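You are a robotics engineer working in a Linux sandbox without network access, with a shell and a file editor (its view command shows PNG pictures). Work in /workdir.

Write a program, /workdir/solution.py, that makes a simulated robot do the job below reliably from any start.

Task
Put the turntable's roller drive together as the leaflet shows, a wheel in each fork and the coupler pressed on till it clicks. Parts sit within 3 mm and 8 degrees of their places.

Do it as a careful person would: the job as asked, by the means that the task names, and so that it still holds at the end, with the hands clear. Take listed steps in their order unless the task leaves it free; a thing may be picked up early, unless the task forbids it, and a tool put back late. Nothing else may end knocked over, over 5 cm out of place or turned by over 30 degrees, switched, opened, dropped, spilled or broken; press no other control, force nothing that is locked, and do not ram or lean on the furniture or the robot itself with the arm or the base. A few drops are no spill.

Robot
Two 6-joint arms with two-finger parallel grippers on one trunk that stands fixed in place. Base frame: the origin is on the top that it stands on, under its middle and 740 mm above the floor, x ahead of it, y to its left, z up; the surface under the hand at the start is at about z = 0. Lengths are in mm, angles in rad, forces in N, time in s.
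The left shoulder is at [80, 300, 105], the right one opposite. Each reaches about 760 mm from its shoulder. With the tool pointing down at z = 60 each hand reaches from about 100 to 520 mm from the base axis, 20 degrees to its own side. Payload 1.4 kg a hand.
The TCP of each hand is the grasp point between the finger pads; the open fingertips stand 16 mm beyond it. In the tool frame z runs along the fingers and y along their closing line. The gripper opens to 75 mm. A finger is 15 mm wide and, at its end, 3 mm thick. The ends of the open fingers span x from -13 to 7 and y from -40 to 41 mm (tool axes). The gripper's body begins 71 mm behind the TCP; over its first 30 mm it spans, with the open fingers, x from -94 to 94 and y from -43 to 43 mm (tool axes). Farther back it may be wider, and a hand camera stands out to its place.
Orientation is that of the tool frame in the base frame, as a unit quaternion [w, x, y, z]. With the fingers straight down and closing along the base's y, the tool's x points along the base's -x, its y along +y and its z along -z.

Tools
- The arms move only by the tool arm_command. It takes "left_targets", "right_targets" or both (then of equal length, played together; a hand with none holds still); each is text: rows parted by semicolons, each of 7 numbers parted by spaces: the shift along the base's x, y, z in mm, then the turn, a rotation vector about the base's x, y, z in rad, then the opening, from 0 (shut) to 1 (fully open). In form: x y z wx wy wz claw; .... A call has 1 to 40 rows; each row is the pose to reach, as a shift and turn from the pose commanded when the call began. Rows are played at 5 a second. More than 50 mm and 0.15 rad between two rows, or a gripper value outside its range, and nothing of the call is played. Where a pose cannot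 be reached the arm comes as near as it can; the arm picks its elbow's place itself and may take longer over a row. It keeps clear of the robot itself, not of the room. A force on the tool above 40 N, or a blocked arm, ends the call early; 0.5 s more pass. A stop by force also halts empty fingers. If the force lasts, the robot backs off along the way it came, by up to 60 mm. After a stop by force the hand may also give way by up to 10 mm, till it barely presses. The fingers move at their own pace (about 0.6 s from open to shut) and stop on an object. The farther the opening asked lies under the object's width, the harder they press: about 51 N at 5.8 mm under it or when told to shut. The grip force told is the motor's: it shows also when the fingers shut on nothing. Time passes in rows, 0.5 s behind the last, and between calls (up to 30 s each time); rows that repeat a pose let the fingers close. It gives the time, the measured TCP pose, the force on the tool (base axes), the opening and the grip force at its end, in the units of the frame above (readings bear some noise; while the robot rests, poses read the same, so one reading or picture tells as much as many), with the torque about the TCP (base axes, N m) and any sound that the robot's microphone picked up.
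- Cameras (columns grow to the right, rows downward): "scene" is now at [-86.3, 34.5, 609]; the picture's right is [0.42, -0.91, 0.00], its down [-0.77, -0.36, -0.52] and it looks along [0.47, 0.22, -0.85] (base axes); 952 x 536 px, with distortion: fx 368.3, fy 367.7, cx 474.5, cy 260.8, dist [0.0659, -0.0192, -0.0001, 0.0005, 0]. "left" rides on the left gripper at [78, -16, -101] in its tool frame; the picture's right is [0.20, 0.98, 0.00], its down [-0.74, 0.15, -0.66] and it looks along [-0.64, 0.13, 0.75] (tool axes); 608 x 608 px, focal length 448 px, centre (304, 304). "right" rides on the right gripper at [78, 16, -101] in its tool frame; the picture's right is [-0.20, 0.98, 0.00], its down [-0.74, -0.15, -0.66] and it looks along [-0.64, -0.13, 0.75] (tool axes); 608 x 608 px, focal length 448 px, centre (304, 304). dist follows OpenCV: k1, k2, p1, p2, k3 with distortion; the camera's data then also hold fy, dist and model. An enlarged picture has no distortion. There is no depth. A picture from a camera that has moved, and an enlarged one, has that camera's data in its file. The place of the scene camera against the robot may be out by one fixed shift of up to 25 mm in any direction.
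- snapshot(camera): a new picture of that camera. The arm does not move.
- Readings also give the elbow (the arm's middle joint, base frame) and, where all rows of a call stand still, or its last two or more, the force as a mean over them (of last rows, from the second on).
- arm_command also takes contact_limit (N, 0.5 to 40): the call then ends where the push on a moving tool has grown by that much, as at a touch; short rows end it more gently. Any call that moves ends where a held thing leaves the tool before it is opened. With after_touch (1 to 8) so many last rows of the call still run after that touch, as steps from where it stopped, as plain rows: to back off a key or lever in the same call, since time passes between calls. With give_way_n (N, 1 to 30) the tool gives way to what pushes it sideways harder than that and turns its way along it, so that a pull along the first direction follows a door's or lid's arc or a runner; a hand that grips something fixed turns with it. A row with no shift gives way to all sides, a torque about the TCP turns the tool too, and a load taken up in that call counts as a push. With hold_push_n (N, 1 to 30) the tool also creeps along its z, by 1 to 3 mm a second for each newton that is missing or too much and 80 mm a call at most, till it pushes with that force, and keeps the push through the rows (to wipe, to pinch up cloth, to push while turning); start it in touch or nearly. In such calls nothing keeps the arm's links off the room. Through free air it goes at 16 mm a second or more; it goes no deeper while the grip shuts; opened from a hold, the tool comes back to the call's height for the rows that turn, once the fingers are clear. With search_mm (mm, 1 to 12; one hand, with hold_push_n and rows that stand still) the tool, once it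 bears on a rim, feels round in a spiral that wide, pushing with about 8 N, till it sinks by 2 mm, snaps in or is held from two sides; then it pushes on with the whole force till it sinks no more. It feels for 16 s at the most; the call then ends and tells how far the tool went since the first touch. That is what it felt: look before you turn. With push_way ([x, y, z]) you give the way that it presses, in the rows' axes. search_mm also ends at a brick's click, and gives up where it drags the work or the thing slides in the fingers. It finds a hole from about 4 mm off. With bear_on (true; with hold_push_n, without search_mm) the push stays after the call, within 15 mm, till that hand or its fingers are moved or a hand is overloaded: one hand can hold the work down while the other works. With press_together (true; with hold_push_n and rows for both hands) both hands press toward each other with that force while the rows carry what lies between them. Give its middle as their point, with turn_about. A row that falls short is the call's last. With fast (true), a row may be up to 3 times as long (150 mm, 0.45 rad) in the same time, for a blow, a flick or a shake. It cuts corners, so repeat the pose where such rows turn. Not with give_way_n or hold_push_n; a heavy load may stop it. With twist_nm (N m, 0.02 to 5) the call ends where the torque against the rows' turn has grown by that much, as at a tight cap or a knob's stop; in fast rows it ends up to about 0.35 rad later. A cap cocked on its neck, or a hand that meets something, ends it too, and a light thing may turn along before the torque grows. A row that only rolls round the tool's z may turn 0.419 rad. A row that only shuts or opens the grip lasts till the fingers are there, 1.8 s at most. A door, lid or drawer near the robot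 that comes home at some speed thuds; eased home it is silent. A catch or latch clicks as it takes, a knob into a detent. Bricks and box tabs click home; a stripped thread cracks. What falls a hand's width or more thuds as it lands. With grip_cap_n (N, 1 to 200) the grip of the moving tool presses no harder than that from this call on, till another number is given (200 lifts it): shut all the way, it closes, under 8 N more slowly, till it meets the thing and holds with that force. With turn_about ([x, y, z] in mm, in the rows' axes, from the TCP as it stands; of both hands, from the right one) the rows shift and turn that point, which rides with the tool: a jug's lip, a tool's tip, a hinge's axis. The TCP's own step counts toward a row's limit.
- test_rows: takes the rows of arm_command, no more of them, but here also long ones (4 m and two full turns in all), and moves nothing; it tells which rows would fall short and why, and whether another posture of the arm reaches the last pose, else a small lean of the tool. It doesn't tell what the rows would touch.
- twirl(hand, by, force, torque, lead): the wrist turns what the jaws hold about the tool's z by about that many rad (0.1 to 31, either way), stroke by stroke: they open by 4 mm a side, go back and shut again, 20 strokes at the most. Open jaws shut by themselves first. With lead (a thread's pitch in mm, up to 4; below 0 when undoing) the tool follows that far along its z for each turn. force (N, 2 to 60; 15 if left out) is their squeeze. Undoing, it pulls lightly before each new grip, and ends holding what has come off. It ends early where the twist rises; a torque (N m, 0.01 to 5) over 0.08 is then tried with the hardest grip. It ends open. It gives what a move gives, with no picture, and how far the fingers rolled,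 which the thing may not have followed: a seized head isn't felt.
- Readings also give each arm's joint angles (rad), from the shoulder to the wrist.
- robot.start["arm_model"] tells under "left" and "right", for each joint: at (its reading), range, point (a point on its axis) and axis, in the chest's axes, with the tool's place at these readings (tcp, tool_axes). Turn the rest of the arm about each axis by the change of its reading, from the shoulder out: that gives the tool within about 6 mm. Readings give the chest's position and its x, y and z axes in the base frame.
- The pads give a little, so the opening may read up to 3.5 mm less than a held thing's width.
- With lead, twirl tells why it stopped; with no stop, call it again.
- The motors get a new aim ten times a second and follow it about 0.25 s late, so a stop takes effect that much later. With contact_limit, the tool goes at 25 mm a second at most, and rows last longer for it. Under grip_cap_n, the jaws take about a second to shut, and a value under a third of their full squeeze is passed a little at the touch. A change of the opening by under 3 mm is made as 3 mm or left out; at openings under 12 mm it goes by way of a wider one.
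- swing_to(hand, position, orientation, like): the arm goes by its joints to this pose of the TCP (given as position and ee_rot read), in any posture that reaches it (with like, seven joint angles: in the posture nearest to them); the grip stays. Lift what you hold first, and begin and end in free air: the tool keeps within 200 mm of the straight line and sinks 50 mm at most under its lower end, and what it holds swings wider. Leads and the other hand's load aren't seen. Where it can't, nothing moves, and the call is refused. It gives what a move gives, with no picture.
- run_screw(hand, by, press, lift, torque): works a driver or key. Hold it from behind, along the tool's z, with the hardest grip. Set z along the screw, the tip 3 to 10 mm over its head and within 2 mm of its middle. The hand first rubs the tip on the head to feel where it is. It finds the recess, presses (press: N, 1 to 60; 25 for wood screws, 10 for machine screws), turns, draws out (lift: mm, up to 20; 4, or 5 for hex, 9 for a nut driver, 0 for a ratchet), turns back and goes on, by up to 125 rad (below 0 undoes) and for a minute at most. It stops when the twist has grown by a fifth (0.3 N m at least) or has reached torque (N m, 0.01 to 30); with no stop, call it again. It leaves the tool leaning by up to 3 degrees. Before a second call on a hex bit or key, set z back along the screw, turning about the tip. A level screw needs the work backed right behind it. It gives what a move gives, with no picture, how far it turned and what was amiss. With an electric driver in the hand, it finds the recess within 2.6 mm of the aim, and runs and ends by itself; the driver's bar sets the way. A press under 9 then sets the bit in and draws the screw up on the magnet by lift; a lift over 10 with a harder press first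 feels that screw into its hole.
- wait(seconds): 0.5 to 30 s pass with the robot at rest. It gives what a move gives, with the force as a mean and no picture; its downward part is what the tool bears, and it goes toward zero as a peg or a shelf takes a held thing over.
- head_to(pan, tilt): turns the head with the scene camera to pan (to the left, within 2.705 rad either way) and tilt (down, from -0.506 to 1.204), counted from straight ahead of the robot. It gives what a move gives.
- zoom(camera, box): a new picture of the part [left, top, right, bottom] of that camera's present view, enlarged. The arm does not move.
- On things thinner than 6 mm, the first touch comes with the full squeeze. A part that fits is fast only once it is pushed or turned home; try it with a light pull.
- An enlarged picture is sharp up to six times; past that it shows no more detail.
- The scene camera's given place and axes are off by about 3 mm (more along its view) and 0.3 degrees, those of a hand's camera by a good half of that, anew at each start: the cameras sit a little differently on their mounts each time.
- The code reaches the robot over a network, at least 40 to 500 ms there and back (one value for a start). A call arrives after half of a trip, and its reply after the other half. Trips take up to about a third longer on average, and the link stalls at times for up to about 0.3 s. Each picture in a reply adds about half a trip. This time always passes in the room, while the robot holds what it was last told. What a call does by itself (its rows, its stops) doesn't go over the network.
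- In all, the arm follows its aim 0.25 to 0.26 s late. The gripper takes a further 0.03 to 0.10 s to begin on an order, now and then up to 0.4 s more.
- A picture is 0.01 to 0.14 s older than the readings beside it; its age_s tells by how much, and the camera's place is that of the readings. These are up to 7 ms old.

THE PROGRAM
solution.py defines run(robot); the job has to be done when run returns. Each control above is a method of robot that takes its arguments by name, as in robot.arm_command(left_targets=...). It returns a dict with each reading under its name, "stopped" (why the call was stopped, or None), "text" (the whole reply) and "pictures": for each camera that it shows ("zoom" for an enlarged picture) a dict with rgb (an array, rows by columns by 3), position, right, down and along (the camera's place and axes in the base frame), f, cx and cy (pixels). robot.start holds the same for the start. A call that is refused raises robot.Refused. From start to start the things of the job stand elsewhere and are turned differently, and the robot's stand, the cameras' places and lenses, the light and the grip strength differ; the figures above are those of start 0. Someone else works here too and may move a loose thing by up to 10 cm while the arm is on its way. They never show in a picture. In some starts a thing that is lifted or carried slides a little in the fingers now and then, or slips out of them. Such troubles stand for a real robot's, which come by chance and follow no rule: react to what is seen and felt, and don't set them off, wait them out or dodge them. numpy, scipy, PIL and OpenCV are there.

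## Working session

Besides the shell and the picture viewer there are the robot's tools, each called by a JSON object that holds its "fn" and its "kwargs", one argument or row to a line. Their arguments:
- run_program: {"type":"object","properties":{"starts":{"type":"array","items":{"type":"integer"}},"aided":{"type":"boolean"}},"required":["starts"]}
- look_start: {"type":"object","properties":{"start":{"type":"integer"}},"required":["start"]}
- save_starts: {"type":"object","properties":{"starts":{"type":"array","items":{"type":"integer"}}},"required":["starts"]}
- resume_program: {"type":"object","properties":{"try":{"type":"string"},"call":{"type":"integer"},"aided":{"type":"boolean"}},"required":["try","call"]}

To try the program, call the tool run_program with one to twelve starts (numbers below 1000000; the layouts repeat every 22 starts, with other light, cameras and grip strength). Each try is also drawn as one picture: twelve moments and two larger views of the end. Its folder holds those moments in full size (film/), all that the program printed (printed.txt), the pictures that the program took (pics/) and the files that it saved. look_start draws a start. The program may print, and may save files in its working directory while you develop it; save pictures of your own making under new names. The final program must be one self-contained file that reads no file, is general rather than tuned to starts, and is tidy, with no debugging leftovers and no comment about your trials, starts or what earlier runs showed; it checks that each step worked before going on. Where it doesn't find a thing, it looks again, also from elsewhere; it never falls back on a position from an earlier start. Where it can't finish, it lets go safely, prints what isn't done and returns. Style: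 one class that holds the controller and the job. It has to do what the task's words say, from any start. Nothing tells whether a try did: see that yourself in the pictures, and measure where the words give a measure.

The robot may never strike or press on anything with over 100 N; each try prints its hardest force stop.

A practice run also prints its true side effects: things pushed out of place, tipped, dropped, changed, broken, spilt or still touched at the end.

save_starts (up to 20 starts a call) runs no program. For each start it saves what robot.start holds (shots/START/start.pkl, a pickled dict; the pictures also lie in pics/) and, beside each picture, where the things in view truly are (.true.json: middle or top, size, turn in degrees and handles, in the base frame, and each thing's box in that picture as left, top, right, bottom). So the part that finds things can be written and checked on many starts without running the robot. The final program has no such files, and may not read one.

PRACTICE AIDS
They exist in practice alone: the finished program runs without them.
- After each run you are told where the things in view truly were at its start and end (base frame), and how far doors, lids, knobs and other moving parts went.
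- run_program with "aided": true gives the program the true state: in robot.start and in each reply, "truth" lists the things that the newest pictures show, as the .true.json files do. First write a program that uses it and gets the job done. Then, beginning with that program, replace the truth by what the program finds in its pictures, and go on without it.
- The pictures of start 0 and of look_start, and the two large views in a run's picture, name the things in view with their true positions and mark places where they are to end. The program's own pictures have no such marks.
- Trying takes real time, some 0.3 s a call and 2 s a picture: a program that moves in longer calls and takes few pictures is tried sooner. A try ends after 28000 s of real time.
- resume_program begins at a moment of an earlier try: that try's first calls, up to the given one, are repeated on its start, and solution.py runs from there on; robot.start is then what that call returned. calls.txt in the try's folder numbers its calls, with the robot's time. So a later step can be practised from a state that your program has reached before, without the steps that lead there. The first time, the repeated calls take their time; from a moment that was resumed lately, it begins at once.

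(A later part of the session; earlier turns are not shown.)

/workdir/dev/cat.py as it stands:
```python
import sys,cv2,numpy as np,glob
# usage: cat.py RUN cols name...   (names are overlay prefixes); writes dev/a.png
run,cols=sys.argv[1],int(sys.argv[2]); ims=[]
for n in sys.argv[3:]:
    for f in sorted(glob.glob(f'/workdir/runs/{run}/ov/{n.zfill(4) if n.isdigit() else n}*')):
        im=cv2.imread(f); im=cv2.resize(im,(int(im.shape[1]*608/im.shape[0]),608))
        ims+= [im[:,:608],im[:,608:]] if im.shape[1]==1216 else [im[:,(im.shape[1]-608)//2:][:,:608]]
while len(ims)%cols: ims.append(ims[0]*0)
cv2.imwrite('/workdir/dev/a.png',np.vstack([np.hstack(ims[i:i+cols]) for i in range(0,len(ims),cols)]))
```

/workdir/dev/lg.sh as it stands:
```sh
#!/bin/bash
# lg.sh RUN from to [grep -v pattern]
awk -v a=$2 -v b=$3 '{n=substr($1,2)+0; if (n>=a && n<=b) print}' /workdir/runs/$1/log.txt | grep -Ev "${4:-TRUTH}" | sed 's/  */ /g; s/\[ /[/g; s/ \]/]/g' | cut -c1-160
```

{"fn": "run_program", "kwargs": {
  "starts": [122,123,124,125,126,127,128,129,130,131,134,138],
  "aided": true
}}

```text
start 122: the program ran to its end; ended at 594 s after 398 calls; force stops 0; side effects: none; picture: runs/027_start122/film.png
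truly, at the start (base frame, mm): turntable plinth middle [341.0, 291.0, 30.0], turned 95.0 degrees; roller guide middle [232.0, 621.0, 8.0], turned -51.0 degrees; turntable wheel middle [131.0, -41.0, 11.0], turned -161.0 degrees; turntable wheel middle [347.0, 94.0, 11.0], turned 175.0 degrees; turntable wheel middle [118.0, 86.0, 11.0], turned 154.0 degrees; drive coupler middle [340.0, 26.0, 9.0], turned 63.0 degrees; leaflet middle [591.0, 382.0, 133.0], turned -89.0 degrees; wheel rest middle [232.0, 15.0, 4.0], turned -90.0 degrees
truly, at the end (base frame, mm): turntable plinth middle [341.0, 291.0, 30.0], turned 95.0 degrees; roller guide middle [335.0, 276.0, 42.0], turned 157.0 degrees; turntable wheel middle [420.0, 301.0, 45.0], turned -173.0 degrees; turntable wheel middle [293.0, 354.0, 45.0], turned 127.0 degrees; turntable wheel middle [310.0, 218.0, 45.0], turned -113.0 degrees; drive coupler middle [341.0, 291.0, 60.0], turned 34.0 degrees; wheel rest middle [232.0, 15.0, 4.0], turned -90.0 degrees
Trying again, as the roller guide slipped out of the fingers.
Trying again, as the wheel slipped out of the fingers.
Trying again, as the wheel slipped out of the fingers.
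Trying again, as the wheel slipped out of the fingers.

start 123: the program ran to its end; ended at 838 s after 521 calls; force stops 0; side effects: none; picture: runs/027_start123/film.png
truly, at the start (base frame, mm): turntable plinth middle [317.0, 285.0, 30.0], turned -92.0 degrees; roller guide middle [284.0, 572.0, 8.0], turned -165.0 degrees; turntable wheel middle [296.0, 15.0, 11.0], turned 41.0 degrees; turntable wheel middle [184.0, 63.0, 11.0], turned 109.0 degrees; turntable wheel middle [308.0, 59.0, 11.0], turned 177.0 degrees; drive coupler middle [189.0, 131.0, 9.0], turned 87.0 degrees; leaflet middle [575.0, 327.0, 133.0], turned -88.0 degrees; wheel rest middle [232.0, 15.0, 4.0], turned -90.0 degrees
truly, at the end (base frame, mm): turntable plinth middle [317.0, 285.0, 30.0], turned -92.0 degrees; roller guide middle [309.0, 300.0, 42.0], turned 28.0 degrees; turntable wheel middle [275.0, 218.0, 45.0], turned -122.0 degrees; turntable wheel middle [279.0, 357.0, 45.0], turned 118.0 degrees; turntable wheel middle [397.0, 283.0, 45.0], turned 178.0 degrees; drive coupler middle [317.0, 285.0, 60.0], turned 147.0 degrees; wheel rest middle [232.0, 15.0, 4.0], turned -90.0 degrees
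Trying again, as the wheel slipped out of the fingers.
Trying again, as the left arm cannot reach its goal.
Trying again, as the wheel slipped out of the fingers.
Trying again, as the wheel slipped out of the fingers.
Trying again, as the wheel slipped out of the fingers.
Trying again, as the coupler slipped out of the fingers.

start 124: the program ran to its end; ended at 721 s after 536 calls; force stops 0; side effects: tt coupler is still touched; picture: runs/027_start124/film.png
truly, at the start (base frame, mm): turntable plinth middle [353.0, 203.0, 30.0], turned -93.0 degrees; roller guide middle [351.0, 455.0, 8.0], turned 12.0 degrees; turntable wheel middle [398.0, 32.0, 11.0], turned -165.0 degrees; turntable wheel middle [182.0, 113.0, 11.0], turned 129.0 degrees; turntable wheel middle [463.0, 20.0, 11.0], turned 170.0 degrees; drive coupler middle [227.0, -208.0, 9.0], turned 142.0 degrees; leaflet middle [602.0, 217.0, 133.0], turned -89.0 degrees; wheel rest middle [232.0, -85.0, 4.0], turned -90.0 degrees
truly, at the end (base frame, mm): turntable plinth middle [353.0, 203.0, 30.0], turned -93.0 degrees; roller guide middle [346.0, 217.0, 42.0], turned 25.0 degrees; turntable wheel middle [432.0, 195.0, 45.0], turned 175.0 degrees; turntable wheel middle [307.0, 137.0, 45.0], turned 55.0 degrees; turntable wheel middle [319.0, 275.0, 45.0], turned 115.0 degrees; drive coupler middle [124.0, 457.0, 110.0], turned -77.0 degrees; wheel rest middle [232.0, -85.0, 4.0], turned -90.0 degrees
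Trying again, as the roller guide slipped out of the fingers.
Trying again, as the wheel slipped out of the fingers.
Trying again, as the coupler slipped out of the fingers.
Trying again, as the coupler is no longer where it was seen.
Trying again, as the coupler is no longer where it was seen.
Trying again, as the coupler is no longer where it was seen.
Trying again, as the left arm has no clear posture for its next step.
Trying again, as the left arm has no clear posture for its next step.
Trying again, as the left arm has no clear posture for its next step.
Trying again, as the left arm has no clear posture for its next step.
Not done: the coupler 1 is not in its place.

start 125: the program ran to its end; ended at 736 s after 538 calls; force stops 0; side effects: none; picture: runs/027_start125/film.png
truly, at the start (base frame, mm): turntable plinth middle [278.0, 327.0, 30.0], turned -88.0 degrees; roller guide middle [343.0, 609.0, 8.0], turned 135.0 degrees; turntable wheel middle [375.0, 165.0, 11.0], turned 157.0 degrees; turntable wheel middle [433.0, 94.0, 11.0], turned -58.0 degrees; turntable wheel middle [133.0, -36.0, 11.0], turned -52.0 degrees; drive coupler middle [171.0, 91.0, 9.0], turned -59.0 degrees; leaflet middle [595.0, 418.0, 133.0], turned -90.0 degrees; wheel rest middle [232.0, 15.0, 4.0], turned -90.0 degrees
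truly, at the end (base frame, mm): turntable plinth middle [278.0, 327.0, 30.0], turned -88.0 degrees; roller guide middle [270.0, 313.0, 42.0], turned 153.0 degrees; turntable wheel middle [358.0, 331.0, 45.0], turned -177.0 degrees; turntable wheel middle [241.0, 256.0, 45.0], turned 63.0 degrees; turntable wheel middle [235.0, 395.0, 45.0], turned -57.0 degrees; drive coupler middle [278.0, 327.0, 60.0], turned -88.0 degrees; wheel rest middle [232.0, 15.0, 4.0], turned -90.0 degrees
Trying again, as the roller guide is no longer where it was seen.
Trying again, as the roller guide is no longer where it was seen.
Trying again, as the roller guide is no longer where it was seen.
Trying again, as the roller guide is no longer where it was seen.
Trying again, as the roller guide is no longer where it was seen.
Trying again, as the roller guide is no longer where it was seen.
Trying again, as the roller guide slipped out of the fingers.
Trying again, as the wheel slipped out of the fingers.
Trying again, as the wheel slipped out of the fingers.
Trying again, as the coupler slipped out of the fingers.

start 126: the program ran to its end; ended at 356 s after 327 calls; force stops 0; side effects: none; picture: runs/027_start126/film.png
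truly, at the start (base frame, mm): turntable plinth middle [302.0, 268.0, 30.0], turned -83.0 degrees; roller guide middle [305.0, 518.0, 8.0], turned -161.0 degrees; turntable wheel middle [330.0, 44.0, 11.0], turned 139.0 degrees; turntable wheel middle [167.0, 101.0, 11.0], turned 62.0 degrees; turntable wheel middle [421.0, -19.0, 11.0], turned -147.0 degrees; drive coupler middle [353.0, -52.0, 9.0], turned 131.0 degrees; leaflet middle [593.0, 285.0, 133.0], turned -92.0 degrees; wheel rest middle [229.0, 14.0, 4.0], turned -109.0 degrees
truly, at the end (base frame, mm): turntable plinth middle [302.0, 268.0, 30.0], turned -83.0 degrees; roller guide middle [296.0, 252.0, 42.0], turned 159.0 degrees; turntable wheel middle [252.0, 330.0, 45.0], turned -51.0 degrees; turntable wheel middle [272.0, 193.0, 45.0], turned 68.0 degrees; turntable wheel middle [381.0, 280.0, 45.0], turned 9.0 degrees; drive coupler middle [302.0, 268.0, 60.0], turned -83.0 degrees; wheel rest middle [229.0, 14.0, 4.0], turned -109.0 degrees; leaflet middle [593.0, 285.0, 133.0], turned -92.0 degrees
Trying again, as the roller guide slipped out of the fingers.
Trying again, as the wheel slipped out of the fingers.
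Trying again, as the coupler is no longer where it was seen.
Trying again, as the coupler slipped out of the fingers.

start 127: the program ran to its end; ended at 632 s after 467 calls; force stops 0; side effects: none; picture: runs/027_start127/film.png
truly, at the start (base frame, mm): turntable plinth middle [341.0, 122.0, 30.0], turned 88.0 degrees; roller guide middle [305.0, 420.0, 8.0], turned 79.0 degrees; turntable wheel middle [148.0, -137.0, 11.0], turned 109.0 degrees; turntable wheel middle [342.0, -150.0, 11.0], turned -173.0 degrees; turntable wheel middle [227.0, -321.0, 11.0], turned 21.0 degrees; drive coupler middle [79.0, -43.0, 9.0], turned 95.0 degrees; wheel rest middle [232.0, -185.0, 4.0], turned -90.0 degrees; leaflet middle [595.0, 122.0, 133.0], turned -87.0 degrees
truly, at the end (base frame, mm): turntable plinth middle [341.0, 122.0, 30.0], turned 88.0 degrees; roller guide middle [335.0, 137.0, 42.0], turned 24.0 degrees; turntable wheel middle [309.0, 195.0, 45.0], turned 114.0 degrees; turntable wheel middle [421.0, 114.0, 45.0], turned 174.0 degrees; turntable wheel middle [294.0, 57.0, 45.0], turned 54.0 degrees; drive coupler middle [341.0, 122.0, 60.0], turned 149.0 degrees; wheel rest middle [232.0, -185.0, 4.0], turned -90.0 degrees; leaflet middle [595.0, 122.0, 133.0], turned -87.0 degrees
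Trying again, as the roller guide slipped out of the fingers.
Trying again, as the wheel slipped out of the fingers.
Trying again, as the wheel slipped out of the fingers.
Trying again, as the coupler slipped out of the fingers.

start 128: the program ran to its end; ended at 540 s after 386 calls; force stops 0; side effects: none; picture: runs/027_start128/film.png
truly, at the start (base frame, mm): turntable plinth middle [263.0, 278.0, 30.0], turned -106.0 degrees; roller guide middle [161.0, 532.0, 8.0], turned -80.0 degrees; turntable wheel middle [354.0, 19.0, 11.0], turned 38.0 degrees; turntable wheel middle [36.0, 95.0, 11.0], turned 64.0 degrees; turntable wheel middle [326.0, 100.0, 11.0], turned 100.0 degrees; drive coupler middle [103.0, 55.0, 9.0], turned 110.0 degrees; leaflet middle [532.0, 319.0, 133.0], turned -86.0 degrees; wheel rest middle [182.0, -35.0, 4.0], turned -90.0 degrees
truly, at the end (base frame, mm): turntable plinth middle [263.0, 278.0, 30.0], turned -106.0 degrees; roller guide middle [252.0, 266.0, 42.0], turned 135.0 degrees; turntable wheel middle [242.0, 356.0, 45.0], turned -75.0 degrees; turntable wheel middle [207.0, 221.0, 45.0], turned -135.0 degrees; turntable wheel middle [341.0, 257.0, 45.0], turned 165.0 degrees; drive coupler middle [263.0, 278.0, 60.0], turned 134.0 degrees; wheel rest middle [182.0, -35.0, 4.0], turned -90.0 degrees; leaflet middle [532.0, 319.0, 133.0], turned -86.0 degrees
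Trying again, as the wheel slipped out of the fingers.
Trying again, as the wheel slipped out of the fingers.
Trying again, as the wheel slipped out of the fingers.

start 129: the program ran to its end; ended at 450 s after 307 calls; force stops 0; side effects: none; picture: runs/027_start129/film.png
truly, at the start (base frame, mm): turntable plinth middle [267.0, 170.0, 30.0], turned -90.0 degrees; roller guide middle [311.0, 432.0, 8.0], turned 58.0 degrees; turntable wheel middle [272.0, 6.0, 11.0], turned 67.0 degrees; turntable wheel middle [89.0, -146.0, 11.0], turned -39.0 degrees; turntable wheel middle [131.0, -16.0, 11.0], turned -164.0 degrees; drive coupler middle [322.0, -57.0, 9.0], turned -118.0 degrees; leaflet middle [548.0, 212.0, 133.0], turned -89.0 degrees; wheel rest middle [182.0, -135.0, 4.0], turned -90.0 degrees
truly, at the end (base frame, mm): turntable plinth middle [267.0, 170.0, 30.0], turned -90.0 degrees; roller guide middle [258.0, 184.0, 42.0], turned 30.0 degrees; turntable wheel middle [227.0, 101.0, 45.0], turned 60.0 degrees; turntable wheel middle [347.0, 170.0, 45.0], turned 0.0 degrees; turntable wheel middle [226.0, 239.0, 45.0], turned 120.0 degrees; drive coupler middle [267.0, 170.0, 60.0], turned -90.0 degrees; wheel rest middle [182.0, -135.0, 4.0], turned -90.0 degrees; leaflet middle [548.0, 212.0, 133.0], turned -89.0 degrees
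Trying again, as the roller guide slipped out of the fingers.
Trying again, as the coupler slipped out of the fingers.

start 130: the program ran to its end; ended at 502 s after 380 calls; force stops 0; side effects: none; picture: runs/027_start130/film.png
truly, at the start (base frame, mm): turntable plinth middle [235.0, 281.0, 30.0], turned -90.0 degrees; roller guide middle [150.0, 552.0, 8.0], turned 133.0 degrees; turntable wheel middle [99.0, -81.0, 11.0], turned -2.0 degrees; turntable wheel middle [150.0, 81.0, 11.0], turned -67.0 degrees; turntable wheel middle [175.0, -147.0, 11.0], turned 16.0 degrees; drive coupler middle [311.0, -29.0, 9.0], turned -119.0 degrees; leaflet middle [514.0, 302.0, 133.0], turned -98.0 degrees; wheel rest middle [232.0, -85.0, 4.0], turned -90.0 degrees
truly, at the end (base frame, mm): turntable plinth middle [235.0, 281.0, 30.0], turned -90.0 degrees; roller guide middle [226.0, 267.0, 42.0], turned 149.0 degrees; turntable wheel middle [194.0, 213.0, 45.0], turned -121.0 degrees; turntable wheel middle [197.0, 351.0, 45.0], turned 119.0 degrees; drive coupler middle [235.0, 281.0, 60.0], turned -89.0 degrees; wheel rest middle [232.0, -85.0, 4.0], turned -90.0 degrees; leaflet middle [514.0, 302.0, 133.0], turned -98.0 degrees
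Trying again, as the roller guide slipped out of the fingers.
Trying again, as the wheel slipped out of the fingers.
Trying again, as the coupler slipped out of the fingers.

start 131: the program ran to its end; ended at 883 s after 691 calls; force stops 0; side effects: none; picture: runs/027_start131/film.png
truly, at the start (base frame, mm): turntable plinth middle [289.0, 331.0, 30.0], turned 92.0 degrees; roller guide middle [310.0, 643.0, 8.0], turned 97.0 degrees; turntable wheel middle [163.0, -15.0, 11.0], turned -128.0 degrees; turntable wheel middle [52.0, 158.0, 11.0], turned -38.0 degrees; turntable wheel middle [310.0, 166.0, 11.0], turned -76.0 degrees; drive coupler middle [136.0, 114.0, 9.0], turned 156.0 degrees; leaflet middle [554.0, 338.0, 133.0], turned -97.0 degrees; wheel rest middle [232.0, 15.0, 4.0], turned -90.0 degrees
truly, at the end (base frame, mm): turntable plinth middle [289.0, 331.0, 30.0], turned 92.0 degrees; roller guide middle [280.0, 344.0, 42.0], turned 32.0 degrees; turntable wheel middle [247.0, 398.0, 45.0], turned -58.0 degrees; turntable wheel middle [250.0, 260.0, 45.0], turned 62.0 degrees; turntable wheel middle [369.0, 333.0, 45.0], turned 2.0 degrees; drive coupler middle [289.0, 331.0, 60.0], turned 152.0 degrees; wheel rest middle [233.0, 16.0, 4.0], turned -90.0 degrees
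Trying again, as the roller guide slipped out of the fingers.
Trying again, as the wheel slipped out of the fingers.
Trying again, as the wheel slipped out of the fingers.
Trying again, as something is in the way of the left hand.
Trying again, as something is in the way of the left hand.
Trying again, as something is in the way of the left hand.
Trying again, as something is in the way of the left hand.
Trying again, as something is in the way of the left hand.
Trying again, as something is in the way of the left hand.
Trying again, as the left arm has no clear posture for its next step.
Trying again, as the coupler slipped out of the fingers.

start 134: the program ran to its end; ended at 629 s after 516 calls; force stops 0; side effects: none; picture: runs/027_start134/film.png
truly, at the start (base frame, mm): turntable plinth middle [265.0, -218.0, 30.0], turned 73.0 degrees; roller guide middle [221.0, 85.0, 8.0], turned -140.0 degrees; turntable wheel middle [362.0, -496.0, 11.0], turned -20.0 degrees; turntable wheel middle [317.0, -509.0, 11.0], turned 63.0 degrees; turntable wheel middle [94.0, -538.0, 11.0], turned 124.0 degrees; drive coupler middle [95.0, -428.0, 9.0], turned -171.0 degrees; wheel rest middle [232.0, -485.0, 4.0], turned -90.0 degrees; leaflet middle [575.0, -94.0, 133.0], turned -81.0 degrees
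truly, at the end (base frame, mm): turntable plinth middle [265.0, -218.0, 30.0], turned 73.0 degrees; roller guide middle [253.0, -229.0, 42.0], turned 134.0 degrees; turntable wheel middle [207.0, -273.0, 45.0], turned 42.0 degrees; turntable wheel middle [246.0, -140.0, 45.0], turned -76.0 degrees; turntable wheel middle [342.0, -241.0, 45.0], turned 164.0 degrees; drive coupler middle [265.0, -218.0, 60.0], turned -107.0 degrees; wheel rest middle [232.0, -485.0, 4.0], turned -90.0 degrees
Trying again, as the wheel slipped out of the fingers.
Trying again, as the right arm has no clear posture for its next step.
Trying again, as the wheel slipped out of the fingers.
Trying again, as the coupler slipped out of the fingers.

start 138: the program ran to its end; ended at 568 s after 376 calls; force stops 0; side effects: none; picture: runs/027_start138/film.png
truly, at the start (base frame, mm): turntable plinth middle [319.0, -170.0, 30.0], turned -47.0 degrees; roller guide middle [200.0, 84.0, 8.0], turned -178.0 degrees; turntable wheel middle [555.0, -363.0, 11.0], turned -101.0 degrees; turntable wheel middle [399.0, -317.0, 11.0], turned -93.0 degrees; drive coupler middle [487.0, -280.0, 9.0], turned -109.0 degrees; wheel rest middle [507.0, -462.0, 4.0], turned -45.0 degrees; leaflet middle [609.0, -65.0, 133.0], turned -43.0 degrees
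truly, at the end (base frame, mm): turntable plinth middle [319.0, -170.0, 30.0], turned -47.0 degrees; roller guide middle [322.0, -187.0, 42.0], turned -169.0 degrees; turntable wheel middle [243.0, -144.0, 45.0], turned 161.0 degrees; turntable wheel middle [334.0, -249.0, 45.0], turned -79.0 degrees; turntable wheel middle [380.0, -118.0, 45.0], turned -139.0 degrees; drive coupler middle [319.0, -170.0, 60.0], turned -47.0 degrees; wheel rest middle [507.0, -462.0, 4.0], turned -45.0 degrees
Trying again, as the wheel slipped out of the fingers.
Trying again, as the wheel slipped out of the fingers.
```

```bash
cd /workdir; for d in runs/027_*; do echo "== $d"; grep -E "TROUBLE|set_down" $d/log.txt | grep -v "slipped out" | cut -c1-120 | sed 's/  */ /g'; grep TRUTH $d/log.txt | tail -1 | cut -c1-200; done
```

```text
== runs/027_start122
[57 89s] DROP TROUBLE roller guide [377.61 372.76 98.98] plinth [352.79 300.08]
[64 101s] TROUBLE NOT SEATED roller guide 0 guide h0.0
[68 108s] TROUBLE NOT SEATED roller guide 0 guide h0.0
[160 232s] set_down left
[248 371s] DROP TROUBLE wheel [309.6 361.31 94.26] plinth [359.16 296.43]
[255 377s] TROUBLE NOT SEATED wheel 1 guide h-0.0
[259 384s] TROUBLE NOT SEATED wheel 1 guide h-0.2
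[285 416s] DROP TROUBLE wheel [308.79 363.02 62.15] plinth [359.46 300.28]
[353 515s] DROP TROUBLE coupler [355.21 26.25 15.37] plinth [358.62 294.28]
[395 587s]    TRUTH pli[341, 291, 30]95/0 gui[335, 276, 42]157/0 whe[293, 354, 45]127/0 whe[310, 218, 45]-113/2 cou[341, 291, 60]34/0
== runs/027_start123
[93 154s] DROP TROUBLE wheel [350.58 72.42 59.06] plinth [311.86 295.61]
[101 170s] TROUBLE NOT SEATED wheel 0 guide h0.0
[105 178s] TROUBLE NOT SEATED wheel 0 guide h0.2
[187 306s] !! TROUBLE in descend the left arm cannot reach its goal
[195 315s] TROUBLE NOT SEATED wheel 1 guide h-0.2
[199 323s] TROUBLE NOT SEATED wheel 1 guide h-0.2
[216 349s] set_down left
[244 394s] set_down left
[347 559s] DROP TROUBLE wheel [228.13 542.99 76.32] plinth [308.38 294.87]
[355 572s] TROUBLE NOT SEATED wheel 2 guide h0.9
[359 580s] TROUBLE NOT SEATED wheel 2 guide h1.1
[459 729s] DROP TROUBLE coupler [208.71 138.71 60.02] plinth [310.52 290.28]
[517 826s]    TRUTH pli[317, 285, 30]-92/0 gui[309, 300, 42]28/0 whe[275, 218, 45]-122/0 whe[279, 357, 45]118/3 whe[397, 283, 45]178/0 cou[317, 285, 60]147/0
== runs/027_start124
[38 50s] DROP TROUBLE roller guide [348.47 434.39 72.99] plinth [348.51 197.79]
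[46 62s] TROUBLE NOT SEATED roller guide 0 guide h0.0
[50 69s] TROUBLE NOT SEATED roller guide 0 guide h0.0
[125 165s] DROP TROUBLE wheel [465.41 23.09 58.98] plinth [349.6 197.35]
[133 174s] TROUBLE NOT SEATED wheel 0 guide h0.1
[137 180s] TROUBLE NOT SEATED wheel 0 guide h0.2
[337 427s] set_down left
[373 483s] DROP TROUBLE coupler [350.39 197.19 107.15] plinth [349. 194.37]
[399 512s] set_down left
[435 554s] !! TROUBLE in descend the coupler is no longer where it was seen
[465 617s] !! TROUBLE in descend the coupler is no longer where it was seen
[491 662s] !! TROUBLE in descend the coupler is no longer where it was seen
[513 692s] set_down left
[517 696s] !! TROUBLE in visit the left arm has no clear posture for its next step
[518 697s] set_down left
[522 701s] !! TROUBLE in visit the left arm has no clear posture for its next step
[522 701s] set_down left
[526 705s] !! TROUBLE in visit the left arm has no clear posture for its next step
[526 705s] set_down left
[530 709s] !! TROUBLE in visit the left arm has no clear posture for its next step
[530 709s] set_down left
[534 713s] !! TROUBLE in visit the left arm has no clear posture for its next step
[534 713s]    TRUTH pli[353, 203, 30]-93/0 gui[346, 217, 42]25/0 whe[432, 195, 45]175/54 whe[307, 137, 45]55/5 whe[319, 275, 45]115/126 cou[341, 151, 100]-171/179
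== runs/027_start125
[50 68s] !! TROUBLE in descend the roller guide is no longer where it was seen
[75 99s] !! TROUBLE in descend the roller guide is no longer where it was seen
[89 114s] !! TROUBLE in descend the roller guide is no longer where it was seen
[110 139s] !! TROUBLE in descend the roller guide is no longer where it was seen
[149 197s] !! TROUBLE in descend the roller guide is no longer where it was seen
[172 227s] !! TROUBLE in descend the roller guide is no longer where it was seen
[206 268s] DROP TROUBLE roller guide [321.08 338.33 125.17] plinth [276.65 327.33]
[213 279s] TROUBLE NOT SEATED roller guide 0 guide h0.0
[217 286s] TROUBLE NOT SEATED roller guide 0 guide h0.0
[276 366s] DROP TROUBLE wheel [376.41 162.27 40.33] plinth [279.67 329.69]
[304 403s] DROP TROUBLE wheel [431.21 195.13 65.71] plinth [279.67 329.69]
[312 412s] TROUBLE NOT SEATED wheel 0 guide h0.4
[316 420s] TROUBLE NOT SEATED wheel 0 guide h0.5
[473 638s] DROP TROUBLE coupler [218.75 146.35 65.27] plinth [278.24 325.23]
[534 724s]    TRUTH pli[278, 327, 30]-88/0 gui[270, 313, 42]153/0 whe[358, 331, 45]-177/5 whe[241, 256, 45]63/0 whe[235, 395, 45]-57/6 cou[278, 327, 60]-88/0
== runs/027_start126
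[65 72s] DROP TROUBLE roller guide [302.08 269.97 65.13] plinth [301.84 269.29]
[142 158s] DROP TROUBLE wheel [331.98 45.86 28.42] plinth [301.89 272.22]
[232 252s] !! TROUBLE in pick the coupler is no longer where it was seen
[258 277s] DROP TROUBLE coupler [435.04 65.34 60.37] plinth [302.17 267.77]
[327 356s] !! TROUBLE in park the left arm has no clear way back
[325 356s]    TRUTH pli[302, 268, 30]-83/0 gui[296, 252, 42]159/0 whe[252, 330, 45]-51/168 whe[272, 193, 45]68/18 whe[381, 280, 45]9/4 cou[302, 268, 60]-83/0
== runs/027_start127
[43 65s] DROP TROUBLE roller guide [344.82 235.59 99.87] plinth [332.05 122.04]
[50 73s] TROUBLE NOT SEATED roller guide 0 guide h0.0
[54 80s] TROUBLE NOT SEATED roller guide 0 guide h0.0
[118 159s] DROP TROUBLE wheel [ 346.76 -150.51 34.7 ] plinth [340.06 125.74]
[223 296s] DROP TROUBLE wheel [169.97 48.43 66.54] plinth [342.18 125.51]
[231 306s] TROUBLE NOT SEATED wheel 1 guide h-1.8
[235 313s] TROUBLE NOT SEATED wheel 1 guide h-2.0
[261 343s] set_down right
[394 524s] DROP TROUBLE coupler [319.45 103.85 106.71] plinth [337.68 122.81]
[467 630s] !! TROUBLE in park the left arm has no clear way back
[465 630s]    TRUTH pli[341, 122, 30]88/0 gui[335, 137, 42]24/0 whe[309, 195, 45]114/15 whe[421, 114, 45]174/1 whe[294, 57, 45]54/0 cou[341, 122, 60]149/0
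== runs/027_start128
[116 161s] DROP TROUBLE wheel [351.33 178.28 81.21] plinth [272.49 280.4 ]
[124 170s] TROUBLE NOT SEATED wheel 0 guide h1.1
[128 177s] TROUBLE NOT SEATED wheel 0 guide h1.4
[203 275s] DROP TROUBLE wheel [361.65 18.56 29.75] plinth [269.17 276.36]
[275 373s] set_down left
[383 533s]    TRUTH pli[263, 278, 30]-106/0 gui[252, 266, 42]135/0 whe[242, 356, 45]-75/0 whe[207, 221, 45]-135/0 whe[341, 257, 45]165/0 cou[263, 278, 60]134/0
== runs/027_start129
[36 54s] DROP TROUBLE roller guide [326.72 427.95 42.16] plinth [270.61 174.88]
[237 346s] DROP TROUBLE coupler [334.56 -57.78 29.5 ] plinth [278.54 167.19]
[307 448s] !! TROUBLE in park the left arm has no clear way back
[305 448s]    TRUTH pli[267, 170, 30]-90/0 gui[258, 184, 42]30/0 whe[227, 101, 45]60/0 whe[226, 239, 45]120/1 cou[267, 170, 60]-90/0
== runs/027_start130
[58 74s] DROP TROUBLE roller guide [214.41 518.37 99.36] plinth [237.32 278.27]
[65 88s] TROUBLE NOT SEATED roller guide 0 guide h0.0
[69 94s] TROUBLE NOT SEATED roller guide 0 guide h0.0
[193 266s] DROP TROUBLE wheel [189.69 334.57 95.96] plinth [244.04 284.22]
[200 274s] TROUBLE NOT SEATED wheel 1 guide h-1.1
[204 281s] TROUBLE NOT SEATED wheel 1 guide h-1.1
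[313 416s] DROP TROUBLE coupler [307.78 -41.45 27.09] plinth [241.7 270.2]
[380 500s] !! TROUBLE in park the left arm has no clear way back
[378 500s]    TRUTH pli[235, 281, 30]-90/0 gui[226, 267, 42]149/0 whe[194, 213, 45]-121/0 whe[197, 351, 45]119/36 cou[235, 281, 60]-89/0
== runs/027_start131
[68 91s] DROP TROUBLE roller guide [346.85 425.86 94.5 ] plinth [304.67 330.65]
[75 102s] TROUBLE NOT SEATED roller guide 0 guide h0.0
[79 109s] TROUBLE NOT SEATED roller guide 0 guide h0.0
[141 188s] DROP TROUBLE wheel [280.27 43.91 57.32] plinth [311.83 327.19]
[149 200s] TROUBLE NOT SEATED wheel 0 guide h0.1
[153 207s] TROUBLE NOT SEATED wheel 0 guide h0.1
[251 337s] DROP TROUBLE wheel [284.69 325.78 85.16] plinth [314.22 328.52]
[259 346s] TROUBLE NOT SEATED wheel 1 guide h-0.4
[263 353s] TROUBLE NOT SEATED wheel 1 guide h-0.6
[280 377s] !! TROUBLE in descend something is in the way of the left hand
[294 391s] !! TROUBLE in descend something is in the way of the left hand
[311 406s] !! TROUBLE in descend something is in the way of the left hand
[325 419s] !! TROUBLE in descend something is in the way of the left hand
[349 459s] !! TROUBLE in descend something is in the way of the left hand
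[369 495s] !! TROUBLE in descend something is in the way of the left hand
[404 557s] set_down left
[510 637s] !! TROUBLE in visit the left arm has no clear posture for its next step
[545 695s] set_down right
[630 802s] DROP TROUBLE coupler [226.73 151.17 68.76] plinth [311.79 323.87]
[688 876s]    TRUTH pli[289, 331, 30]92/0 gui[280, 344, 42]32/0 whe[247, 398, 45]-58/54 whe[250, 260, 45]62/18 whe[369, 333, 45]2/18 cou[289, 331, 60]152/0
== runs/027_start134
[134 168s] DROP TROUBLE wheel [ 361.01 -485.42 40.57] plinth [ 261.11 -205.97]
[209 264s] set_down right
[267 322s] !! TROUBLE in visit the right arm has no clear posture for its next step
[268 324s] set_down right
[282 340s] TROUBLE NOT SEATED wheel 2 guide h1.3
[286 346s] TROUBLE NOT SEATED wheel 2 guide h1.5
[316 382s] DROP TROUBLE wheel [ 200.12 -266.08 71.49] plinth [ 257.65 -211.72]
[324 389s] TROUBLE NOT SEATED wheel 2 guide h1.1
[328 395s] TROUBLE NOT SEATED wheel 2 guide h1.2
[345 414s] set_down right
[442 538s] DROP TROUBLE coupler [ 91.29 -426.84 37.41] plinth [ 258.61 -212.18]
[513 620s]    TRUTH pli[265, -218, 30]73/0 gui[253, -229, 42]134/0 whe[207, -273, 45]42/5 whe[246, -140, 45]-76/0 whe[342, -241, 45]164/0 cou[265, -218, 60]-107/0
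== runs/027_start138
[136 204s] DROP TROUBLE wheel [ 354.03 -250.76 95.63] plinth [ 317.32 -171.57]
[143 217s] TROUBLE NOT SEATED wheel 1 guide h-2.9
[147 225s] TROUBLE NOT SEATED wheel 1 guide h-3.1
[186 282s] DROP TROUBLE wheel [ 266.34 -202.31 94.02] plinth [ 314.46 -172.25]
[193 294s] TROUBLE NOT SEATED wheel 1 guide h-2.9
[197 301s] TROUBLE NOT SEATED wheel 1 guide h-3.1
[373 560s]    TRUTH pli[319, -170, 30]-47/0 gui[322, -187, 42]-169/0 whe[243, -144, 45]161/0 whe[334, -249, 45]-79/54 whe[380, -118, 45]-139/19 cou[319, -170, 60]-47/0
```

```bash
cd /workdir; . dev/env; dev/lg.sh 027_start125 28 112 'fit plinth|follow|bother|park' | cut -c1-150 | head -90; python dev/cat.py 027_start125 4 44 46 48 50 73 75 89 110
```

```text
[28 37s] TRUTH pli[278, 327, 30]-88/0 gui[343, 609, 8]135/0 whe[375, 165, 11]157/0 whe[433, 94, 11]-58/0 whe[133, -36, 11]-52/0 cou[171, 91, 9]-59/0
[32 37s] look_at left 
[34 50s] visit left lean 0 q [-0.95 0.28 1.47 1.38 1.58 -1.73]
[35 50s] TRUTH pli[278, 327, 30]-88/0 gui[343, 609, 8]135/0 whe[375, 165, 11]157/0 whe[433, 94, 11]-58/0 whe[133, -36, 11]-52/0 cou[171, 91, 9]-59/0
[36 50s] fit roller guide 0.84 [352.19 625.23 15.09] h106.1 t[0.7 -1.41] moved [1.12 0.27 -1.74] [1.41 0.69 1.09]
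[36 50s] fit roller guide 0.85 [352.18 625.23 15.11] h106.0 t[0.68 -1.34] moved [-2.07 -0.02 2.11] [1.34 0.67 1.03]
[36 50s] pick left roller guide 
[37 53s] grip left 52.9 -> 52.9 0.0
[39 56s] visit left lean 1 q [-0.72 0.63 1.19 1.31 1.6 -1.67]
[40 56s] TRUTH pli[278, 327, 30]-88/0 gui[382, 689, 8]137/0 whe[375, 165, 11]157/0 whe[433, 94, 11]-58/0 whe[133, -36, 11]-52/0 cou[171, 91, 9]-59/0
[41 56s] fit roller guide 0.76 [392.05 703.42 16.01] h107.9 t[0.14 -0.57] moved [-2.7 1.67 3.01] [0.56 0.15 -2.14]
[41 56s] fit roller guide 0.77 [392.05 703.42 16.01] h107.9 t[0.15 -0.58] moved [-9.29 1.71 11.49] [0.58 0.16 -2.13]
[43 62s] visit left lean 15 q [-0.71 1.02 0.55 1.5 1.83 -1.81]
[44 62s] TRUTH pli[278, 327, 30]-88/0 gui[383, 689, 8]137/0 whe[375, 165, 11]157/0 whe[433, 94, 11]-58/0 whe[133, -36, 11]-52/0 cou[171, 91, 9]-59/0
[45 62s] fit roller guide 0.61 [394.89 703.76 13.88] h108.1 t[-3.97 -1.53] moved [-3.61 -0.99 0.88] [1.42 -4.02 3.1]
[45 62s] fit roller guide 0.61 [394.89 703.75 13.89] h108.1 t[-3.96 -1.54] moved [-4.08 -1.89 -3.92] [1.43 -4. 3.1]
[45 62s] fit roller guide 0.74 [394.98 703.81 13.86] h107.7 t[-0.75 -0.53] moved [-2.96 -2.73 -8.76] [0.52 -0.76 2.7]
[47 66s] visit left lean 15 q [-0.71 1. 0.61 1.46 1.82 -1.84]
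[47 66s] descend left 
[48 66s] fit roller guide 0.60 [393.85 704.63 14.58] h106.8 t[-3.26 -1.47] moved [-1.58 1.3 1.22] [1.26 -3.07 0.78]
[48 66s] AIM [11.01 2.66 45.13] [-1.39 3.4 -0.84]
[50 68s] fit roller guide 0.49 [392.77 705.17 14.92] h103.1 t[-1.78 -0.77] moved [0.36 0.89 -0.62] [0.05 0.1 -0.01]
[50 68s] !! TROUBLE in descend the roller guide is no longer where it was seen
[50 68s] withdraw
[51 70s] fetch roller guide 
[51 70s] find roller guide
[52 70s] TRUTH pli[278, 327, 30]-88/0 gui[383, 689, 8]137/0 whe[375, 165, 11]157/0 whe[433, 94, 11]-58/0 whe[133, -36, 11]-52/0 cou[171, 91, 9]-59/0
[54 70s] fit roller guide 0.66 [391.06 704.69 14.52] h102.6 t[1.57 -0.29] moved [-1.02 0.61 -8.16] [0.26 1.58 -2.34]
[54 70s] fit roller guide 0.66 [391.06 704.69 14.52] h102.6 t[1.6 -0.29] moved [-0.07 -0.18 -13.01] [0.26 1.6 -2.35]
[54 70s] fit roller guide 0.67 [391.06 704.69 14.5] h102.6 t[1.6 -0.29] moved [3.27 -3.1 -3.34] [0.33 1.59 2.65]
[54 70s] pick left roller guide 
[55 75s] grip left 52.9 -> 52.9 0.1
[57 77s] visit left lean 16 q [-0.72 0.95 0.68 1.44 1.84 -1.91]
[58 77s] TRUTH pli[278, 327, 30]-88/0 gui[383, 689, 8]137/0 whe[375, 165, 11]157/0 whe[433, 94, 11]-58/0 whe[133, -36, 11]-52/0 cou[171, 91, 9]-59/0
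[59 77s] fit roller guide 0.69 [392.97 703.13 14.48] h102.5 t[1.51 0.13] moved [-1.51 0.84 -8.15] [-0.16 1.51 -2.53]
[59 77s] fit roller guide 0.70 [392.97 703.14 14.47] h102.5 t[1.46 0.16] moved [-1.65 1.12 -3.35] [-0.2 1.45 -2.53]
[61 81s] visit left lean 15 q [-0.71 0.96 0.67 1.44 1.83 -1.88]
[61 81s] descend left 
[62 81s] fit roller guide 0.69 [393.17 702.92 13.45] h103.6 t[0.91 0.28] moved [0.2 -0.5 -0.43] [-0.15 -0.03 -0.03]
[62 81s] AIM [13.24 -2.01 51.49] [0.35 -0.22 -0.07]
[64 83s] fit roller guide 0.65 [394.27 704.19 14.59] h104.3 t[0.51 -0.] moved [0.53 0.85 1.08] [0.19 -0.08 0.13]
[64 83s] AIM [4.98 -2.11 19.5] [-0.3 0.22 -0.1]
[67 88s] ease l err [0.39 -0.04 2.33] dq [1. -8. 6. -2. 1. 0.] trim [0. -4. 0. 0. 0. 0.] F [0.1, -0.4, -0.2]
[68 88s] fit roller guide 0.66 [394.22 704.79 12.] h104.6 t[0.64 0.71] moved [-0.36 0.77 -1.52] [-0.64 0.23 0.15]
[68 88s] AIM [-0.1 -0.1 4.02] [0.86 -0.36 -0.18]
[71 94s] ease l err [-0.23 0.31 -0.71] dq [0. -1. 4. -5. 0. -0.] trim [-0. -0. -3. 1. -1. -0.] F [1.8, 0.3, 1.5]
[72 94s] fit roller guide 0.74 [394.34 706.01 15.27] h105.0 t[-1.03 -1.14] moved [-0.59 0.18 2.] [1.57 -1.38 0.18]
[72 94s] AIM [-1.14 0.78 -2.55] [-1.5 1.34 -0.21]
[74 99s] ease l err [-0.82 -2.35 -1.96] dq [-0. 3. 3. 5. 1. 1.] trim [-1. 0. -5. 4. -1. 0.] F [-1.4, -0.6, -1.6]
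[75 99s] fit roller guide 0.51 [393.8 703.21 10.31] h106.1 t[-1.75 0.73] moved [0.56 -1.09 -3.24] [-1.47 -1.15 1.38]
[75 99s] !! TROUBLE in descend the roller guide is no longer where it was seen
[75 99s] withdraw
[76 101s] fetch roller guide 
[76 101s] find roller guide
[77 101s] TRUTH pli[278, 327, 30]-88/0 gui[382, 689, 8]139/0 whe[375, 165, 11]157/0 whe[433, 94, 11]-58/0 whe[133, -36, 11]-52/0 cou[171, 91, 9]-59/0
[79 101s] fit roller guide 0.59 [391.5 703.8 12.23] h106.5 t[-3.47 -0.35] moved [-1.53 3.03 8.87] [0.31 -3.48 1.47]
[79 101s] fit roller guide 0.70 [391.64 703.82 12.07] h106.0 t[0.58 0.45] moved [0.64 -0.18 -0.93] [-0.44 0.58 0.98]
[79 101s] fit roller guide 0.70 [391.65 703.81 12.04] h106.0 t[0.72 0.4] moved [0.65 -0.19 -0.96] [-0.36 0.74 5.98]
[79 101s] pick left roller guide 
[80 106s] grip left 52.9 -> 52.9 0.1
[82 108s] visit left lean 15 q [-0.72 0.99 0.6 1.48 1.83 -1.85]
[83 108s] TRUTH pli[278, 327, 30]-88/0 gui[382, 689, 8]139/0 whe[375, 165, 11]157/0 whe[433, 94, 11]-58/0 whe[133, -36, 11]-52/0 cou[171, 91, 9]-59/0
[84 108s] fit roller guide 0.62 [390.43 704.17 11.75] h106.6 t[-2.79 -0.22] moved [0.77 -0.4 3.58] [0.19 -2.8 1.59]
[84 108s] fit roller guide 0.62 [390.44 704.17 11.73] h106.6 t[-2.77 -0.22] moved [-0.89 3.52 8.39] [0.18 -2.77 1.58]
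[84 108s] fit roller guide 0.71 [390.57 704.17 11.55] h106.2 t[0.78 0.45] moved [1.07 0.17 -1.45] [-0.44 0.78 1.17]
[84 108s] fit roller guide 0.71 [390.57 704.16 11.52] h106.2 t[0.85 0.43] moved [1.07 -0.59 -1.48] [-0.38 0.87 6.16]
[86 112s] visit left lean 15 q [-0.72 1.01 0.56 1.5 1.83 -1.84]
[86 112s] descend left 
[87 112s] fit roller guide 0.59 [392.79 704.33 14.11] h106.6 t[-2.69 -0.77] moved [1.34 -0.9 0.93] [0.96 -3.17 0.27]
[87 112s] AIM [14.01 2.51 51.23] [-0.73 2.85 -0.47]
[89 114s] fit roller guide 0.48 [391.14 703.56 14.85] h106.2 t[-1.62 -0.76] moved [1.45 0.89 0.49] [0.21 0.23 0.01]
[89 114s] !! TROUBLE in descend the roller guide is no longer where it was seen
[89 114s] withdraw
[90 116s] fetch roller guide 
[90 116s] find roller guide
[91 116s] TRUTH pli[278, 327, 30]-88/0 gui[382, 689, 8]139/0 whe[375, 165, 11]157/0 whe[433, 94, 11]-58/0 whe[133, -36, 11]-52/0 cou[171, 91, 9]-59/0
[93 116s] fit roller guide 0.55 [388.79 703.64 14.94] h106.2 t[-3.51 -0.39] moved [0.04 -0.36 1.94] [0.35 -3.52 1.26]
[93 116s] fit roller guide 0.57 [388.79 703.64 14.91] h106.2 t[-3.45 -0.39] moved [-0.18 -0.36 6.76] [0.36 -3.46 1.26]
[93 116s] fit roller guide 0.57 [388.91 703.52 14.52] h106.2 t[-2.88 -0.64] moved [-1.8 3.27 11.21] [0.61 -2.89 1.24]
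[93 116s] fit roller guide 0.68 [389.02 703.56 14.4] h105.8 t[1.33 -0.13] moved [1.25 -1.19 -3.45] [0.14 1.33 0.83]
[93 116s] pick left roller guide 
[94 121s] grip left 52.9 -> 52.9 0.1
[96 123s] visit left lean 16 q [-0.72 0.99 0.6 1.48 1.84 -1.85]
[97 123s] TRUTH pli[278, 327, 30]-88/0 gui[382, 689, 8]139/0 whe[375, 165, 11]157/0 whe[433, 94, 11]-58/0 whe[133, -36, 11]-52/0 cou[171, 91, 9]-59/0
[98 123s] fit roller guide 0.62 [390.69 702.63 14.26] h106.1 t[-2.19 -0.53] moved [0.44 0.13 1.26] [0.51 -2.2 1.08]
[98 123s] fit roller guide 0.70 [390.78 702.63 14.05] h105.7 t[1.33 0.07] moved [0.74 0.67 -3.77] [-0.06 1.33 0.65]
[100 127s] visit left lean 15 q [-0.71 1. 0.59 1.49 1.83 -1.84]
[100 127s] descend left 
[101 127s] fit roller guide 0.67 [392.47 702.42 14.46] h105.9 t[0.66 0.19] moved [0.47 -0.61 0.69] [-0.13 -0.26 -0.03]
[101 127s] AIM [14.37 -0.77 51.5] [0.35 -0.28 0.02]
```

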